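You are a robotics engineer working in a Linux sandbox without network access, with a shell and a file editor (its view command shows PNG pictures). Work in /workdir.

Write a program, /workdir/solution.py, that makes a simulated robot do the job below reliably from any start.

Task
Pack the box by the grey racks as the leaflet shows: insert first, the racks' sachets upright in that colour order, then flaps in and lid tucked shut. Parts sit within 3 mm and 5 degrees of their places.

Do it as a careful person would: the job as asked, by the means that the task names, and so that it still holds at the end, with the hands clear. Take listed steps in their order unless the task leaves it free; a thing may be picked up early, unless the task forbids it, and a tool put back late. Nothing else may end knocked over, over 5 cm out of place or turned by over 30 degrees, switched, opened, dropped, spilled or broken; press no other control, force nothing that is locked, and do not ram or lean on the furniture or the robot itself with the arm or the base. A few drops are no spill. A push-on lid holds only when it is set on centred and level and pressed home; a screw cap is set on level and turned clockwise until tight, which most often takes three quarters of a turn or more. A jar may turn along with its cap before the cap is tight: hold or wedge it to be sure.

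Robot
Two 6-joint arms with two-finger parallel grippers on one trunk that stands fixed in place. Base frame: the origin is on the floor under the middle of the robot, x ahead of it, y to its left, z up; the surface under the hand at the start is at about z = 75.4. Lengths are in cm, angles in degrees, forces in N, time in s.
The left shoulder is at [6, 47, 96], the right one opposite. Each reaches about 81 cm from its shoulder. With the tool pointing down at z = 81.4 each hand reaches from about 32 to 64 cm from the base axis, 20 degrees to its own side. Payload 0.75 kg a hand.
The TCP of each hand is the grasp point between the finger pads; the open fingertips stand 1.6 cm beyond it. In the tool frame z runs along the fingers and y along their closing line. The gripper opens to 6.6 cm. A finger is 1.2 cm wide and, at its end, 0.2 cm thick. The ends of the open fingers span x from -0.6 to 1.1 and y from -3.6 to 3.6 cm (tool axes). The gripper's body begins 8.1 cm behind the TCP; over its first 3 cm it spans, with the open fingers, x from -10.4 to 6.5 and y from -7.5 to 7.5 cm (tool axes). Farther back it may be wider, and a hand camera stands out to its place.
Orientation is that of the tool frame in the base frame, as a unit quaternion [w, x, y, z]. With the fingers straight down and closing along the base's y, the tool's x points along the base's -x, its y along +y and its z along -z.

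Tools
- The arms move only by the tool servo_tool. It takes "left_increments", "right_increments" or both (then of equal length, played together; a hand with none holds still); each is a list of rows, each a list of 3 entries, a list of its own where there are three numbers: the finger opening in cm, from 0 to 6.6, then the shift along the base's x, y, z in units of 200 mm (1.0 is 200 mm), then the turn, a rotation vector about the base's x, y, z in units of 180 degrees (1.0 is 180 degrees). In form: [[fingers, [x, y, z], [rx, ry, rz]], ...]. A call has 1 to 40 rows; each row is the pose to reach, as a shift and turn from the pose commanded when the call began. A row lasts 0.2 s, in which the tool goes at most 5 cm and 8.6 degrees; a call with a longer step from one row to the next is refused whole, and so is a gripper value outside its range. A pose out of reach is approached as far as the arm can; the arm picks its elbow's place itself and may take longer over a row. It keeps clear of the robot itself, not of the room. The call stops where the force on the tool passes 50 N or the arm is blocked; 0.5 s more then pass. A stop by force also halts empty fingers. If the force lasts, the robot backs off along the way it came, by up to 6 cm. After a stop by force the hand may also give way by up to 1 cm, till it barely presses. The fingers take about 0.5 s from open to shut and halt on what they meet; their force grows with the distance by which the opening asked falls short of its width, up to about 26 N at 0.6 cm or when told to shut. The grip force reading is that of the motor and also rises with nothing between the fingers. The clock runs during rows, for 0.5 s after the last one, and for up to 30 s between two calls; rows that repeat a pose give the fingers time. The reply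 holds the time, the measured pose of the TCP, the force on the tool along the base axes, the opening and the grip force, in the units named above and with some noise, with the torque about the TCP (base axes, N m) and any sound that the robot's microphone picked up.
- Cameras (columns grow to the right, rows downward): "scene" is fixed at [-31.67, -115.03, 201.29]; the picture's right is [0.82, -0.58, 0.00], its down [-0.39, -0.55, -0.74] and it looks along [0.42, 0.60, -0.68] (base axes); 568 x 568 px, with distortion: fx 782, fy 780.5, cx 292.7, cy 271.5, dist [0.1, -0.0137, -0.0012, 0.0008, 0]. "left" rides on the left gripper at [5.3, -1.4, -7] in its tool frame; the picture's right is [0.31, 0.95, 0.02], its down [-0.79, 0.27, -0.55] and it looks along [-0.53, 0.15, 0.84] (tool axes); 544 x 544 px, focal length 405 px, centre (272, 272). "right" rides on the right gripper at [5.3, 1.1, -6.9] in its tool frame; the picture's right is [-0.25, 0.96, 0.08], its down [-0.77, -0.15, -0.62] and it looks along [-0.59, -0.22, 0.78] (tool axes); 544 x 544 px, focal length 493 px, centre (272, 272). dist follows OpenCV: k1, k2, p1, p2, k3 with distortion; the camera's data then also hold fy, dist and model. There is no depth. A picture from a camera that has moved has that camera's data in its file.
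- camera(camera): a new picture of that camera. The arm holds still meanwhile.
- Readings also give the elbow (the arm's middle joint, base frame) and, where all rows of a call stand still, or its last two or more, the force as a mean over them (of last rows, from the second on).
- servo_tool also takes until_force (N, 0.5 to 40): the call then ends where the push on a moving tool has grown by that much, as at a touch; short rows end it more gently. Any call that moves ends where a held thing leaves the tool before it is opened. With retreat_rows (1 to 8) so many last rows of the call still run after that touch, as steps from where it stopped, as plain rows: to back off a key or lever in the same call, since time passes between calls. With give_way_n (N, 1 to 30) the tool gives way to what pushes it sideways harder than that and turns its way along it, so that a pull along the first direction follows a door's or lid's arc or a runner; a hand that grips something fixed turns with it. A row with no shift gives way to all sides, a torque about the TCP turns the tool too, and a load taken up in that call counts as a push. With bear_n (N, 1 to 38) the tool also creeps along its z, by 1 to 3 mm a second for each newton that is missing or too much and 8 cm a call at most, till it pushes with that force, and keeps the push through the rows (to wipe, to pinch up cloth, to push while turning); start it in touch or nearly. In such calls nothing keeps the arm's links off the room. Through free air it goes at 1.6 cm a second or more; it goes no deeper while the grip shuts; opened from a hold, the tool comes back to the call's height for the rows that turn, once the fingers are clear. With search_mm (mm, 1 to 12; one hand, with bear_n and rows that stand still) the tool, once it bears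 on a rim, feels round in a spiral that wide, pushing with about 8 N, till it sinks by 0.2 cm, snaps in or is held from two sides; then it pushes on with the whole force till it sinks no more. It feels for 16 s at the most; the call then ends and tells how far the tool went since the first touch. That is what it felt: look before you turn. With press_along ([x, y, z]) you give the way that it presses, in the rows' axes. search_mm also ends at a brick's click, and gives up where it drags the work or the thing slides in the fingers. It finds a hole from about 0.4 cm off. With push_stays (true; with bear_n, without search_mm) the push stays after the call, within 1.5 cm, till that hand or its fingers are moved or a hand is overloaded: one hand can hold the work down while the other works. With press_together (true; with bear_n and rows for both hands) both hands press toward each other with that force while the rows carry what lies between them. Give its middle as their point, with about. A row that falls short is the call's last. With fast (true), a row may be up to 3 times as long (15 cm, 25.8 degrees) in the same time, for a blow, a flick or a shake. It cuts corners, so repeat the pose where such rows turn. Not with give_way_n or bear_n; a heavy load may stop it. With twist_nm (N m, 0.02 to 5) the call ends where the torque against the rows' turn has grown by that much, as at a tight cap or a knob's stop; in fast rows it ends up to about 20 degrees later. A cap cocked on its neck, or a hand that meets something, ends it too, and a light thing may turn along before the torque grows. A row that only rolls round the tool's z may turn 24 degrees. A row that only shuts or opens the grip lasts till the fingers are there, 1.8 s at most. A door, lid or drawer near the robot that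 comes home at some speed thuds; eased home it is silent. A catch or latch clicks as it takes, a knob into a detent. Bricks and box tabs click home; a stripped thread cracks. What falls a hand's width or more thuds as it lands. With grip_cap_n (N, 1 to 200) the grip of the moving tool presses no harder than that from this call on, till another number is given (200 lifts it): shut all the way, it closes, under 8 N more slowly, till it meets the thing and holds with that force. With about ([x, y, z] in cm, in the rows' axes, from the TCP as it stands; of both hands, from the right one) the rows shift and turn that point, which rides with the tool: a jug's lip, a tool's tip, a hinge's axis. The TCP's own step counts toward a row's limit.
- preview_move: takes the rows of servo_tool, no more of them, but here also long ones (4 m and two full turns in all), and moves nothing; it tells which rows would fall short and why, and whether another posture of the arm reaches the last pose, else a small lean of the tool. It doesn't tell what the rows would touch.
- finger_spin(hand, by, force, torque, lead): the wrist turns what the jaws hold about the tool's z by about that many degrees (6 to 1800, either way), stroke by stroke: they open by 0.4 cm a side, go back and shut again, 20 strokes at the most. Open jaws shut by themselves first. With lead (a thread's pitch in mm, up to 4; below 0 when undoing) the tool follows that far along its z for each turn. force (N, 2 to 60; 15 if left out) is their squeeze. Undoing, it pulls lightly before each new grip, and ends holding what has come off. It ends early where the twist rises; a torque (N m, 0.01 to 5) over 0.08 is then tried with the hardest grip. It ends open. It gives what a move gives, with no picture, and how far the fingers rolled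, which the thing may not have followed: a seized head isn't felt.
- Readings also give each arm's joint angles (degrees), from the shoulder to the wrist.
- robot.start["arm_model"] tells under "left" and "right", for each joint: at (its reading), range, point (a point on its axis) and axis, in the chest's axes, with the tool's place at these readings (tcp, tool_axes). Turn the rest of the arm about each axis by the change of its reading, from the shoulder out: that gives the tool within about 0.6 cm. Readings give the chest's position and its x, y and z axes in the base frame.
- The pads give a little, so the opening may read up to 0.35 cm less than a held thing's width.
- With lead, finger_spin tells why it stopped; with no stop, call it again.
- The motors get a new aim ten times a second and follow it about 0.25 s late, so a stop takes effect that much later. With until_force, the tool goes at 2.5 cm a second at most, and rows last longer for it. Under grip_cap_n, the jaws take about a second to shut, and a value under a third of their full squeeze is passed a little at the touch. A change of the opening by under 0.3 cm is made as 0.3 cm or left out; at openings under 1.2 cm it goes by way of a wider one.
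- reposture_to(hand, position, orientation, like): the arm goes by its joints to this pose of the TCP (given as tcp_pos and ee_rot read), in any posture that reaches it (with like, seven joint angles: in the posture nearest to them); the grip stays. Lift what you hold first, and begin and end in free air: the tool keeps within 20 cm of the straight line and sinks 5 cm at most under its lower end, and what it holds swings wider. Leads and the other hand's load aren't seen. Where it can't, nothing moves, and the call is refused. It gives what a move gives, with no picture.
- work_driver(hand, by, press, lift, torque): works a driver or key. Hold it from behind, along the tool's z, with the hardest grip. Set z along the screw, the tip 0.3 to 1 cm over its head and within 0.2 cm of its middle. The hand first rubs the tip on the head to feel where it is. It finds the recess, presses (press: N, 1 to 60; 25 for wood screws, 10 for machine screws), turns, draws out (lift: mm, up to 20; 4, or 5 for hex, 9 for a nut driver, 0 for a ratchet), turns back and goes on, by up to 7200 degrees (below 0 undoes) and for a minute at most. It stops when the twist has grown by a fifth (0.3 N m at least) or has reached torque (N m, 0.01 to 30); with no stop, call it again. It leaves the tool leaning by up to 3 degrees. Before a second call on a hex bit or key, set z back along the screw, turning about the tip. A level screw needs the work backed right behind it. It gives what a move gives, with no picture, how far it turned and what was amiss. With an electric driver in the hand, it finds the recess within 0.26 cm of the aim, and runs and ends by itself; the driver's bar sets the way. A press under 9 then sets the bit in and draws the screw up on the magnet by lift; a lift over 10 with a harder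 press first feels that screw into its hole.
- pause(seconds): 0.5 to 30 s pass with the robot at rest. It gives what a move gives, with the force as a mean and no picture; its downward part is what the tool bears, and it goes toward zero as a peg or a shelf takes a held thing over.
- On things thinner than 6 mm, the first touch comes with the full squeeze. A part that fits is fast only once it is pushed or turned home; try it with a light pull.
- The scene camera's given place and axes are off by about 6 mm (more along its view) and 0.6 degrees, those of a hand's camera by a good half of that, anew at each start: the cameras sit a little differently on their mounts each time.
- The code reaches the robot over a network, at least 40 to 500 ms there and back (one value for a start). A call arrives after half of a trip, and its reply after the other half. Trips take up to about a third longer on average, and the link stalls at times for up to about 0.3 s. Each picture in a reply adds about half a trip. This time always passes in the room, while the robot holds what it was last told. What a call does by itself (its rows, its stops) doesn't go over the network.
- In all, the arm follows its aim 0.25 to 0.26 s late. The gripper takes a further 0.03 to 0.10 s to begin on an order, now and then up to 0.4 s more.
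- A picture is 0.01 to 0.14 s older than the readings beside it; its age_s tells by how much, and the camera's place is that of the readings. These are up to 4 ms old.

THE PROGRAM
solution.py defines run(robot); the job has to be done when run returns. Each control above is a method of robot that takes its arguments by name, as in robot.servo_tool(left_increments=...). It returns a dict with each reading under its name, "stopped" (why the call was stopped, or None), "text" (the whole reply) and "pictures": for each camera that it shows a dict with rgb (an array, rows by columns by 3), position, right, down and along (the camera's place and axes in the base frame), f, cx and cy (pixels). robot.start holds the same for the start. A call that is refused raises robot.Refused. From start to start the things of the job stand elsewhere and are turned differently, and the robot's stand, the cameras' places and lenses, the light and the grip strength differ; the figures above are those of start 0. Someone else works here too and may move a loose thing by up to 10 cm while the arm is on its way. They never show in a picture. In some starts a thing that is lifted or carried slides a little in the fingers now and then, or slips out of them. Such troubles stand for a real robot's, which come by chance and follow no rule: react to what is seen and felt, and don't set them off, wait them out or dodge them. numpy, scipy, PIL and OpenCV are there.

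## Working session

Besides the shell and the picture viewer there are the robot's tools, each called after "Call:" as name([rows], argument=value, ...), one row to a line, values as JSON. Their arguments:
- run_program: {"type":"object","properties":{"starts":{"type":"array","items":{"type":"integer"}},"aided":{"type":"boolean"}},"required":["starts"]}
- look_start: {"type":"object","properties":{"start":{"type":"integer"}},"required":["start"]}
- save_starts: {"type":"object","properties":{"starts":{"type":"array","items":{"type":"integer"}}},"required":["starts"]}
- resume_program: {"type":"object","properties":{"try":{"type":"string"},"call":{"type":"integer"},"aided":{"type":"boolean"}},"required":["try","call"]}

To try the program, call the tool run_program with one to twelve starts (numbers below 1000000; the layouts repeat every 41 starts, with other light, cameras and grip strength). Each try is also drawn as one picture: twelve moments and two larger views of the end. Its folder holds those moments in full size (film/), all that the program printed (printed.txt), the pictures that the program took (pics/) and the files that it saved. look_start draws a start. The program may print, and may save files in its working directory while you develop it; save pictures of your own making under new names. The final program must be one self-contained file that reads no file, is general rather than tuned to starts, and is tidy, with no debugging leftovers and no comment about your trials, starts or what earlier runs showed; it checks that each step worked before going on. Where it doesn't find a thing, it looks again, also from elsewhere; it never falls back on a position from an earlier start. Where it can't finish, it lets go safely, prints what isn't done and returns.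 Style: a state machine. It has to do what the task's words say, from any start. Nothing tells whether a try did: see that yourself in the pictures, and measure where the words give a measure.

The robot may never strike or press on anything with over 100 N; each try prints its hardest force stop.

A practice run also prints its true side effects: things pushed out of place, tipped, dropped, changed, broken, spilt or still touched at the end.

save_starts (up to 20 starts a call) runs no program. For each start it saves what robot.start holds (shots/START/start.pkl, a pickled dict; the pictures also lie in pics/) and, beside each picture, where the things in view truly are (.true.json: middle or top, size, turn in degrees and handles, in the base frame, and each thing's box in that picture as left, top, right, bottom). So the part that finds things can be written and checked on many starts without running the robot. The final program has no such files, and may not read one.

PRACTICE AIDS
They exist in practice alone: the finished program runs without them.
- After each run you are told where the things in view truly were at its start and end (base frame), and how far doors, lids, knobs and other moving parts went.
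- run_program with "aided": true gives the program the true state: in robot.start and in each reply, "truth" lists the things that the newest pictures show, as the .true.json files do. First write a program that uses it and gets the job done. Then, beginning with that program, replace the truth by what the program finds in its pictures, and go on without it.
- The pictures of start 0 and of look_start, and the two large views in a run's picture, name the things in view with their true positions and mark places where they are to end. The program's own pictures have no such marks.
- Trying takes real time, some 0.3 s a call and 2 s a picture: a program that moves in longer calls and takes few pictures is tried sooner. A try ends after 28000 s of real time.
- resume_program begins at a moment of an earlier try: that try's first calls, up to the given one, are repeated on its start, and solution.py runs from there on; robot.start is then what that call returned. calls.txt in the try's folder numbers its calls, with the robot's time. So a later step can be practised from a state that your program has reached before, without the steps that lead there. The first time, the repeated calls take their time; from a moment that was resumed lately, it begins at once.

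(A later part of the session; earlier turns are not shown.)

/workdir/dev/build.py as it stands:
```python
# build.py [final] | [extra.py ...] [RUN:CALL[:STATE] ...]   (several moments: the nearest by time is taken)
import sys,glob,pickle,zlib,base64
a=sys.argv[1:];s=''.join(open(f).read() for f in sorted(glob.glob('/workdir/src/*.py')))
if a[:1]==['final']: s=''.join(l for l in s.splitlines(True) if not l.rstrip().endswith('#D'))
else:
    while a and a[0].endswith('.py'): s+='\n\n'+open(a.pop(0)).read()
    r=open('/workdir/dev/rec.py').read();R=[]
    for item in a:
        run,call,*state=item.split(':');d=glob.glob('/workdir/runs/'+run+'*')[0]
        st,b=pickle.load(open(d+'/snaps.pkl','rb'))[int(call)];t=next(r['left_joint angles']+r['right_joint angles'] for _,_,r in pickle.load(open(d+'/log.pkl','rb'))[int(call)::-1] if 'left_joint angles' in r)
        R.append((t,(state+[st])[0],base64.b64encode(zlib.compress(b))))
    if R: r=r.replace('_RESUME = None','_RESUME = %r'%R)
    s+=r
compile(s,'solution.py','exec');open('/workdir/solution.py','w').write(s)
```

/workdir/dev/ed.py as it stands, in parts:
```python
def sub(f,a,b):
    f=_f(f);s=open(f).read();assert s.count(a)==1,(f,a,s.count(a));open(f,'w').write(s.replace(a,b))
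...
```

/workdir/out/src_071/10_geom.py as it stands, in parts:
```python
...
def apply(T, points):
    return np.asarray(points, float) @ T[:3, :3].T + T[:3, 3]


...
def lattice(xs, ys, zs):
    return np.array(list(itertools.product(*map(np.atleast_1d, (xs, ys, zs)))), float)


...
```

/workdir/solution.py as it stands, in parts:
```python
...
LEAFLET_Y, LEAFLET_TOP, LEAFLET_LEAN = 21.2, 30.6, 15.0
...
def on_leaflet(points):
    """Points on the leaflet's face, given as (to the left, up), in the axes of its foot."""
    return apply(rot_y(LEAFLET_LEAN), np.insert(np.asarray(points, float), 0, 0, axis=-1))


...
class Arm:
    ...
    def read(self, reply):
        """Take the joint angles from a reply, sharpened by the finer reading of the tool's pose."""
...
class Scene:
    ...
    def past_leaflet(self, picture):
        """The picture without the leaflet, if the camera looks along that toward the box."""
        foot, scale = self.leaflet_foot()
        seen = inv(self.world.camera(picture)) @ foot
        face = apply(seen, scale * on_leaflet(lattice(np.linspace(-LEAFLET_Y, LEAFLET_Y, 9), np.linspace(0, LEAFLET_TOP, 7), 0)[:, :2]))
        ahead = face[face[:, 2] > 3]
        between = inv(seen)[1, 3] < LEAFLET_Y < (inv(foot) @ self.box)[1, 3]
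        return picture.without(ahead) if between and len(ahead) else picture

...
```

```bash
cd /workdir && python3 dev/lint.py; python3 dev/build.py; cat src/10_geom.py; cat src/40_arms.py
```

```text
[(1370, 136)] 2258
import copy
import itertools
from collections import Counter
from contextlib import suppress
from dataclasses import dataclass
from functools import cached_property

import cv2
import numpy as np
from scipy.optimize import linear_sum_assignment
from scipy.spatial.transform import Rotation

HANDS = ("left", "right")
SIDE = {"left": 1, "right": -1}
OTHER = {"left": "right", "right": "left"}


# ---------------------------------------------------------------- geometry
# A pose is a 4 x 4 matrix. Lengths are in cm and angles in degrees.

def pose(turn=(0, 0, 0), at=(0, 0, 0)):
    """The pose with this rotation vector and this origin."""
    T = np.eye(4)
    T[:3, :3] = cv2.Rodrigues(np.radians(np.asarray(turn, float)))[0]
    T[:3, 3] = at
    return T


def shift(x=0.0, y=0.0, z=0.0):
    return pose(at=(x, y, z))


def rot_x(angle):
    return pose((angle, 0, 0))


def rot_y(angle):
    return pose((0, angle, 0))


def rot_z(angle):
    return pose((0, 0, angle))


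def inv(T):
    return np.linalg.inv(T)


def apply(T, points):
    return np.asarray(points, float) @ T[:3, :3].T + T[:3, 3]


def turn_of(T):
    return Rotation.from_matrix(T[:3, :3]).as_rotvec(degrees=True)


def yaw_of(T):
    """The heading of a pose, taken from its y axis so that pitch doesn't matter."""
    return np.degrees(np.arctan2(-T[0, 1], T[1, 1]))


def wrap(angle, period=360):
    return (angle + period / 2) % period - period / 2


def norm(v):
    return np.linalg.norm(v, axis=-1)


def unit(v):
    return v / (norm(v)[..., None] + 1e-12)


def moved(T, by=(0, 0, 0), turn=(0, 0, 0)):
    """T shifted along the base axes and turned about its own origin."""
    out = pose(turn) @ T
    out[:3, 3] = T[:3, 3] + by
    return out


def gap(A, B):
    """The shift and the turn (base axes) that lead from A to B."""
    return B[:3, 3] - A[:3, 3], turn_of(B @ inv(A))


def pointing(yaw=0.0, pitch=0.0):
    """Fingers down, swung forward by pitch and then turned to the left by yaw."""
    return rot_z(yaw) @ rot_y(180 - pitch)


def lattice(xs, ys, zs):
    return np.array(list(itertools.product(*map(np.atleast_1d, (xs, ys, zs)))), float)


def read_pose(reply, hand):
    w, x, y, z = reply[hand + "_ee_rot"]
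    return pose(Rotation.from_quat([x, y, z, w]).as_rotvec(degrees=True), reply[hand + "_tcp_pos"])


# ---------------------------------------------------------------- the robot

class Trouble(Exception):
    """A step did not work."""


class Arm:
    """One arm's kinematics, its readings and the play that friction gives its joints."""

    JOINTS, WRIST_BEND = [0, 1, 3, 4, 5, 6], 4

    def __init__(self, start, hand):
        model = start["arm_model"][hand]
        chest = pose(Rotation.from_matrix(np.transpose(start["chest axes"])).as_rotvec(degrees=True),
                     start["chest position"])
        self.hand = hand
        self.home = np.array(model["at"])[self.JOINTS]
        self.range = np.array(model["range"])[self.JOINTS] + (2.5, -2.5)
        self.points = apply(chest, model["point"])[self.JOINTS]
        self.axes = unit(np.array(model["axis"])[self.JOINTS] @ chest[:3, :3].T)
        self.tool = chest @ pose(Rotation.from_matrix(np.transpose(model["tool_axes"])).as_rotvec(degrees=True),
                                 model["tcp"])
        self.shoulder, elbow, wrist = self.points[[1, 2, 4]]
        upper, outward = elbow - self.shoulder, unit((wrist - self.shoulder) * (1, 1, 0))
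        self.upper, self.fore = norm(upper), norm(wrist - elbow)
        self.least_rise = np.arctan2(upper[2], upper @ outward) - np.radians(self.range[1, 1] - self.home[1])
        self.wrist = apply(inv(self.tool), wrist)
        self.lead = np.zeros(6)
        self.opening = float(np.clip(start[hand + "_gripper_width"], 0, 6.6))
        self.mount = None
        self.read(start)

    def read(self, reply):
        """Take the joint angles from a reply, sharpened by the finer reading of the tool's pose."""
        joints = np.array(reply[self.hand + "_joint angles"])[self.JOINTS]
        T, J = self.forward(joints, slopes=True)
        weights = np.array([50, 50, 50, 8, 8, 8])
        A = np.vstack([J * weights[:, None], 20 * np.eye(6)])
        b = np.r_[np.concatenate(gap(T, read_pose(reply, self.hand))) * weights, np.zeros(6)]
        self.joints = joints + np.linalg.lstsq(A, b, rcond=None)[0]
        self.width, self.grip_force = reply[self.hand + "_gripper_width"], reply[self.hand + "_grip_force"]
        self.squeezes = self.grip_force > 2 and self.width > 0.03
        self.reading = read_pose(reply, self.hand)

    def forward(self, joints, slopes=False):
        T, axes, points = np.eye(4), [], []
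        for axis, point, angle in zip(self.axes, self.points, joints - self.home):
            axes.append(T[:3, :3] @ axis)
            points.append(apply(T, point))
            link = pose(axis * angle)
            link[:3, 3] = point - link[:3, :3] @ point
            T = T @ link
        T = T @ self.tool
        if not slopes:
            return T
        return T, np.hstack([np.radians(np.cross(axes, T[:3, 3] - points)), axes]).T

    def inverse(self, goal, joints):
        """The joint angles near the given ones that reach the goal, or None."""
        weights = np.array([1, 1, 1, 0.3, 0.3, 0.3])
        for _ in range(40):
            T, J = self.forward(joints, slopes=True)
            error, J = np.concatenate(gap(T, goal)) * weights, J * weights[:, None]
            if norm(error) < 0.003:
                return joints
            step = np.linalg.solve(J.T @ J + 1e-5 * np.eye(6), J.T @ error)
            joints = np.clip(joints + step * min(1, 15 / np.abs(step).max()), *self.range.T)
        return None

    def slack(self, wrist):
        """How much farther out the wrist could be, the upper arm pointing at it as nearly as the shoulder allows."""
        out, up = norm((wrist - self.shoulder)[..., :2]), wrist[..., 2] - self.shoulder[2]
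        rise = np.maximum(np.arctan2(up, out), self.least_rise)
        return self.fore - np.hypot(out - self.upper * np.cos(rise), up - self.upper * np.sin(rise))

    def slack_in_reach(self, T):
        return self.slack(apply(T, self.wrist))

    def wrist_bend(self, T):
        """How far the tool points below the forearm's line. Where that is nil, the wrist turns over."""
        reach = apply(T, self.wrist) - self.shoulder
        span, outward = norm(reach), unit(reach * (1, 1, 0))
        dip = np.arccos(min((span ** 2 + self.fore ** 2 - self.upper ** 2) / (2 * span * self.fore), 1))
        return np.degrees(np.arctan2(reach[2], reach @ outward) - dip - np.arctan2(T[2, 2], T[:3, 2] @ outward))

    def within_reach(self, T, pivot, slack):
        """The tool pose T, leant about the pivot by up to 20 degrees if the arm's reach demands it."""
        axis = unit(np.cross(apply(T, self.wrist) - pivot, self.shoulder - pivot))
        for _ in range(100):
            if self.slack_in_reach(T) > slack:
                break
            T = pose(0.2 * axis, pivot) @ shift(*-pivot) @ T
        return T

    def play(self, T):
        """How far each joint's aim must lead before it moves; the shoulder's grows with its load."""
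        out = norm((apply(T, self.wrist) - self.shoulder)[:2])
        return np.array([0.07, max(0.4, 0.0235 * out), 0.35, 0.15, 0.15, 0.05])

    def aims(self, path):
        """Aims that lead each joint through the path of joint angles in spite of its play and its lag."""
        at, lead, step, aims = self.joints, self.lead, np.zeros(6), []
        for joints in path:
            if ((np.abs(step) > 2) & (step * (joints - at) < 0)).any():
                aims += [at + lead] * 2
            step = joints - at
            goes = (np.abs(step) > 0.08) | (step * lead > 1e-4)
            lead = np.where(goes, np.sign(step) * self.play(self.forward(joints)), lead)
            if not aims and np.abs(lead - self.lead).max() > 0.5:
                aims.append(at + lead)
            at = np.where(goes, joints, at)
            aims.append(at + lead)
        return aims, lead


class World:
    """A Kalman filter over the arms' errors, the table's height, the scale and the things' places."""

    WOBBLE = np.array([0.07, 0.07, 0.05, 0.2, 0.2, 0.2])
    THINGS = ("box", "insert")

    def __init__(self, arms):
        self.arms = arms
        priors = {"table": ([75.2], [1.0]), "scale": ([1.0], [0.025])}
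        for hand in HANDS:
            priors[hand, "joints"] = np.zeros(6), [0.6, 1.0, 1.2, 1.5, 2.5, 3.5]
            priors[hand, "base"] = np.zeros(3), [0.3, 0.3, 0.3]
            priors[hand, "wobble"] = np.zeros(6), self.WOBBLE
        for name in self.THINGS:
            priors[name] = np.zeros(3), [1, 1, 1]
        ends = np.cumsum([len(mean) for mean, _ in priors.values()])
        self.part = {key: slice(end - len(priors[key][0]), end) for key, end in zip(priors, ends)}
        self.prior = [np.concatenate(column) for column in zip(*priors.values())]
        self.forget()

    def forget(self):
        mean, sigmas = self.prior
        self.x, self.P = mean.copy(), spread(*sigmas)

    def doubt_all(self):
        self.P += spread(*0.25 * self.prior[1])

    @property
    def scale(self):
        return self.x[self.part["scale"]][0]

    @property
    def table(self):
        return self.x[self.part["table"]][0]

    def thing(self, name, x=None):
        x = self.x if x is None else x
        px, py, yaw = x[self.part[name]]
        return pose((0, 0, yaw), (px, py, x[self.part["table"]][0]))

    def hand(self, hand, joints=None, x=None):
        """The true pose of a hand's tool."""
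        x, arm = self.x if x is None else x, self.arms[hand]
        T = arm.forward((arm.joints if joints is None else joints) + x[self.part[hand, "joints"]])
        wobble = x[self.part[hand, "wobble"]]
        return moved(T, x[self.part[hand, "base"]] + wobble[:3], wobble[3:])

    def joints_for(self, hand, T, near):
        """The joint readings at which a hand is truly at T, or None."""
        offsets, base, wobble = (self.x[self.part[hand, key]] for key in ("joints", "base", "wobble"))
        arm, T = self.arms[hand], moved(T, -base - wobble[:3], -wobble[3:])
        joints = arm.inverse(arm.within_reach(T, apply(T, FINGERTIPS), 0.15), near + offsets)
        return None if joints is None else joints - offsets

    def camera(self, picture, x=None):
        return self.hand(picture.hand, picture.joints, x) @ self.arms[picture.hand].mount

    def view(self, picture, T, x=None):
        """The pose T in a picture's camera axes, in nominal lengths."""
        x = self.x if x is None else x
        seen = inv(self.camera(picture, x)) @ T
        seen[:3, 3] /= x[self.part["scale"]][0]
        return seen

    def unview(self, picture, seen):
        T = seen.copy()
        T[:3, 3] *= self.scale
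        return self.camera(picture) @ T

    def fade(self, key, keep, sigmas):
        part = self.part[key]
        self.P[part, :] *= keep
        self.P[:, part] *= keep
        self.P[part, part] += spread(*sigmas)

    def hand_went(self, hand, distance):
        keep = np.exp(-distance / 25)
        self.x[self.part[hand, "wobble"]] *= keep
        self.fade((hand, "wobble"), keep, self.WOBBLE * np.sqrt(1 - keep ** 2))

    def put(self, name, T, doubt):
        """Take a thing to be about at T, whatever was known of it."""
        self.x[self.part[name]] = T[0, 3], T[1, 3], yaw_of(T)
        self.fade(name, 0, (doubt, doubt, 5 * doubt))

    def loosen(self, name, doubt):
        self.fade(name, 1, (doubt, doubt, 5 * doubt))

    def expect(self, name, picture):
        """A thing's expected pose in a picture, its slopes by the state and its covariance."""
        expected = self.view(picture, self.thing(name))
        A = np.zeros((6, len(self.x)))
        for key in ("table", "scale", name, *((picture.hand, k) for k in ("joints", "base", "wobble"))):
            for i in range(len(self.x))[self.part[key]]:
                x = self.x.copy()
                x[i] += 1e-3
                A[:, i] = difference(expected, self.view(picture, self.thing(name, x), x)) / 1e-3
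        return expected, A, A @ self.P @ A.T + spread(0.03, 0.03, 0.04, 0.2, 0.2, 0.1)

    def measure(self, name, picture, shape, least=0.6, widths=(8, 5, 3, 2, 1.2), start=None):
        """Fit a thing in a picture and learn from it if the fit is good. Gives the fit, or None."""
        expected, A, cov = self.expect(name, picture)
        fit = fit_shape(picture, shape, expected, cov, widths, start)
        if fit.support < least or fit.change @ np.linalg.solve(cov, fit.change) > 60:
            return None
        gain = self.P @ A.T @ np.linalg.inv(cov)
        self.x += gain @ fit.change
        self.P -= gain @ (cov - fit.cov) @ gain.T
        self.P = (self.P + self.P.T) / 2
        return fit


class Rig:
    """Moves the hands to true poses and takes their pictures."""

    def __init__(self, robot):
        self.robot = robot
        self.arms = {hand: Arm(robot.start, hand) for hand in HANDS}
        self.world = World(self.arms)

    def look(self, hand):
        arm = self.arms[hand]
        raw = self.robot.camera(camera=hand)["pictures"][hand]
        picture = Picture(raw, hand, arm.joints)
        if arm.mount is None:
            axes = Rotation.from_matrix(np.column_stack([raw["right"], raw["down"], raw["along"]]))
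            given = inv(arm.reading) @ pose(axes.as_rotvec(degrees=True), raw["position"])
            arm.mount = camera_on_hand(picture, given, arm.width)
            if arm.mount is None:
                raise Trouble(f"the {hand} camera doesn't show its fingers")
        for piece in FINGER_PIECES:
            for corners in both_sides([np.add(piece, [0, arm.width / 2, 0])]):
                picture.cover(apply(inv(arm.mount), corners))
        return picture

    def path(self, hand, poses, speed):
        """Joint angles, one set a row, along straight lines through the poses; None if out of reach."""
        here, joints, path = self.world.hand(hand), self.arms[hand].joints, []
        for goal in poses:
            by, turn = gap(here, goal)
            rows = int(np.ceil(max(norm(by) / (0.2 * speed), norm(turn) / min(7.0, 0.6 * speed + 1), 1e-6)))
            for part in np.arange(1, rows + 1) / rows:
                joints = self.world.joints_for(hand, moved(here, part * by, part * turn), joints)
                if joints is None:
                    return None
                path.append(joints)
            here = goal
        return path

    def go(self, hand, *poses, **how):
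        return self.go_both({hand: poses}, **how)

    def go_both(self, routes, speed=16.0, opening=None, rest=1, touching=False, **options):
        """Take each hand through its poses. Gives the reason if the robot stopped early."""
        aimed, leads, before = {}, {}, {}
        for hand, poses in routes.items():
            arm, path = self.arms[hand], self.path(hand, poses, speed)
            if path is None:
                raise Trouble(f"a place is out of the {hand} hand's reach")
            aims, leads[hand] = arm.aims(path)
            aimed[hand] = self.within_row_limits(arm, [arm.joints + arm.lead] + aims)
            before[hand] = arm.joints
            arm.opening = arm.opening if opening is None else float(opening)
        length = max(len(aims) for aims in aimed.values()) + rest
        stopped = None
        for first in range(0, length - 1, 40):
            rows = {}
            for hand, aims in aimed.items():
                arm = self.arms[hand]
                base, *goals = [arm.forward(aims[min(i, len(aims) - 1)]) for i in range(first, min(first + 41, length))]
                rows[hand + "_increments"] = [[arm.opening, (by / 20).tolist(), (turn / 180).tolist()]
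                                              for by, turn in (gap(base, goal) for goal in goals)]
            reply = self.robot.servo_tool(**rows, **options)
            for arm in self.arms.values():
                arm.read(reply)
            stopped = reply["stopped"] or ("a row fell short" if "hand out of reach" in reply["text"] else None)
            if stopped:
                break
        for hand, aims in aimed.items():
            arm = self.arms[hand]
            behind, play = aims[-1] - arm.joints, arm.play(arm.reading)
            went = arm.joints - before[hand]
            if stopped:
                arm.lead = np.zeros(6)
            elif touching:
                arm.lead = behind
            else:
                far = np.ptp(aims, axis=0) > 2 * play + 0.5
                slid = np.abs(went) > np.where(np.sign(went) * behind > -0.3 * play, 0.12, 0.3)
                arm.lead = np.select([far, slid], [leads[hand], np.sign(went) * play], behind).clip(-play, play)
            self.world.hand_went(hand, np.abs(went).max())
        return stopped

    @staticmethod
    def within_row_limits(arm, aims):
        out = aims[:1]
        for a, b in zip(aims, aims[1:]):
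            by, turn = gap(arm.forward(a), arm.forward(b))
            out += list(np.linspace(a, b, int(max(norm(by) / 4.6, norm(turn) / 8.0, np.abs(b - a).max() / 15)) + 2)[1:])
        return out

    def move(self, hand, *poses, **how):
        stopped = self.go(hand, *poses, **how)
        if stopped:
            raise Trouble(f"the {hand} hand was stopped: {stopped}")

    def bend_wrist(self, hand):
        """Bend a wrist that is straight or bent backward the usual way, lest the next path turn it over."""
        arm = self.arms[hand]
        if arm.joints[Arm.WRIST_BEND] < 4:
            like = np.r_[arm.joints[:3], 0, 12, wrap(arm.joints[3] + arm.joints[5])]
            turn = np.roll(Rotation.from_matrix(arm.forward(like)[:3, :3]).as_quat(), 1)
            arm.read(self.robot.reposture_to(hand=hand, position=(arm.reading[:3, 3] + (0, 0, 3)).tolist(),
                                             orientation=turn.tolist(), like=np.insert(like, 2, 0).tolist()))
            arm.lead = np.zeros(6)
            note('  BENT', hand, like, arm.joints)  #D

    def lift(self, hand, height, **how):
        """Raise a hand; one that was pressing on something takes more than one go."""
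        goal = moved(self.world.hand(hand), (0, 0, height))
        for _ in range(4):
            self.move(hand, goal, **how)
            if goal[2, 3] - self.world.hand(hand)[2, 3] < 0.3 + 0.1 * height:
                return
            note('  RELIFT', float(height), float(goal[2, 3] - self.world.hand(hand)[2, 3]))  #D

    def settle(self, hand, goal, within, hop=1.4):
        """Come down on the goal, and again from above until the hand is there: short steps are followed poorly.

        Part of each miss is chance, so only part of it is made up for. Gives the last miss."""
        aim, held_up = goal, 0
        for hops in range(7):
            self.move(hand, *[moved(aim, (0, 0, hop))] * (hops > 0), aim, speed=4.5, rest=0)
            by, _ = gap(goal, self.world.hand(hand))
            aim, miss = moved(goal, 0.35 * by.clip(-0.5, 0.5) * (1, 1, hops > 0)), apply(rot_z(-yaw_of(goal)), by)
            note('  settle', hand[0], hops, miss)  #D
            held_up += miss[2] > 0.7
            if held_up == 2 or (np.abs(miss) < np.multiply(within, 1 + 0.12 * hops)).all():
                break
        return miss

    def grip(self, hand, opening, **options):
        """Work the fingers with the arm at rest. Gives the opening that they reach."""
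        self.go(hand, opening=opening, rest=3, touching=True, **options)
        return self.arms[hand].width
```

```bash
cd /workdir && python3 - <<'EOF'
exec(open('dev/ed.py').read())
sub(60,'''        face = apply(seen, scale * on_leaflet(lattice(np.linspace(-LEAFLET_Y, LEAFLET_Y, 9), np.linspace(0, LEAFLET_TOP, 7), 0)[:, :2]))
''','''        grid = lattice(np.linspace(-LEAFLET_Y, LEAFLET_Y, 9), np.linspace(0, LEAFLET_TOP, 7), 0)[:, :2]
        face = apply(seen, scale * on_leaflet(grid))
''')
s=open('src/10_geom.py').read()
if not s.startswith('"""'):
    open('src/10_geom.py','w').write('''"""Packs the box as the leaflet shows: the insert, ten sachets in the leaflet's colour order, the flaps and the lid.

Job, at the end of this file, is the state machine. Scene knows where everything is and takes the hands past it,
Planner chooses where the box should stand, and Rig moves the arms. Things are found by fitting their outlines to
the hand cameras' pictures, and World learns the arms' errors from the same fits.
"""

'''+s)
EOF
python3 dev/lint.py; python3 dev/build.py; head -12 solution.py; cat dev/judge.py | head -40
```

```text
[] 2266
"""Packs the box as the leaflet shows: the insert, ten sachets in the leaflet's colour order, the flaps and the lid.

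Job, at the end of this file, is the state machine. Scene knows where everything is and takes the hands past it,
Planner chooses where the box should stand, and Rig moves the arms. Things are found by fitting their outlines to
the hand cameras' pictures, and World learns the arms' errors from the same fits.
"""

import copy
import itertools
from collections import Counter
from contextlib import suppress
from dataclasses import dataclass
import sys,glob,pickle,re,numpy as np
from collections import Counter
np.set_printoptions(precision=2,suppress=True,linewidth=200)
X=[]
for d in sorted(glob.glob('/workdir/runs/'+sys.argv[1]+'*')):
    try: L=pickle.load(open(d+'/log.pkl','rb'))
    except Exception: print(d,'no log');continue
    rs=[r['truth'] for _,_,r in L if r.get('truth')][::-1]
    N=open(d+'/notes.txt').read();S=Counter(re.findall(r'== (\w+)',N))
    extra={k:v for k,v in S.items() if v>{'take_sachet':10,'aim_sachet':13,'set_sachet':10,'release_sachet':99,'check_sachet':99,'place_box':3,'check_flaps':2,'check_lid':3}.get(k,1) or k.split('_')[0] in('retake','seek','recover','give','return')}
    extra.update({k:N.count(k) for k in ('WEDGED','RELIFT','BENT','TIGHT','STOPPED','DEVERR') if k in N})
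    s=''
    if rs:
        last=lambda n:next((t for r in rs for t in r if t['name']==n),{})
        r=next((r for r in rs if sum(t['name'].endswith('sachet') for t in r)==10 and any(t['name']=='variety box' for t in r)),rs[0]);b=next(t for t in r if t['name']=='variety box');k=b['size'][0]/14
        ss=[t for t in r if t['name'].endswith('sachet')]
        P=np.array([t['centre'] for t in ss])-b['centre'];a=np.radians(b['yaw']+90)
        P=P@np.array([[np.cos(a),-np.sin(a),0],[np.sin(a),np.cos(a),0],[0,0,1]]);o=np.argsort(-P[:,1]);P=P[o];P[:,1]-=(4.5-np.arange(len(P)))*1.268*k
        order=''.join(ss[i]['name'][0] for i in o);X+=list(P[np.abs(P).max(1)<.6])
        ang=[last('variety box '+n).get('now',np.nan) for n in('left dust flap','right dust flap','lid','tuck flap')]
        ok=order=='oollaabbgg' and np.linalg.norm(P,axis=1).max()<0.33 and max(ang[:3])<3 and ang[3]<14
        s='%s max x %.2f y %.2f r %.2f ang %s'%('OK ' if ok else 'BAD',P[np.abs(P[:,0]).argmax(),0],P[np.abs(P[:,1]).argmax(),1],np.linalg.norm(P,axis=1).max(),np.round(ang).astype(int))
    print(d.split('start')[1],s,' '.join('%s:%d'%kv for kv in extra.items()))
if X: X=np.array(X);print('mean',X.mean(0),'std',X.std(0))
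```

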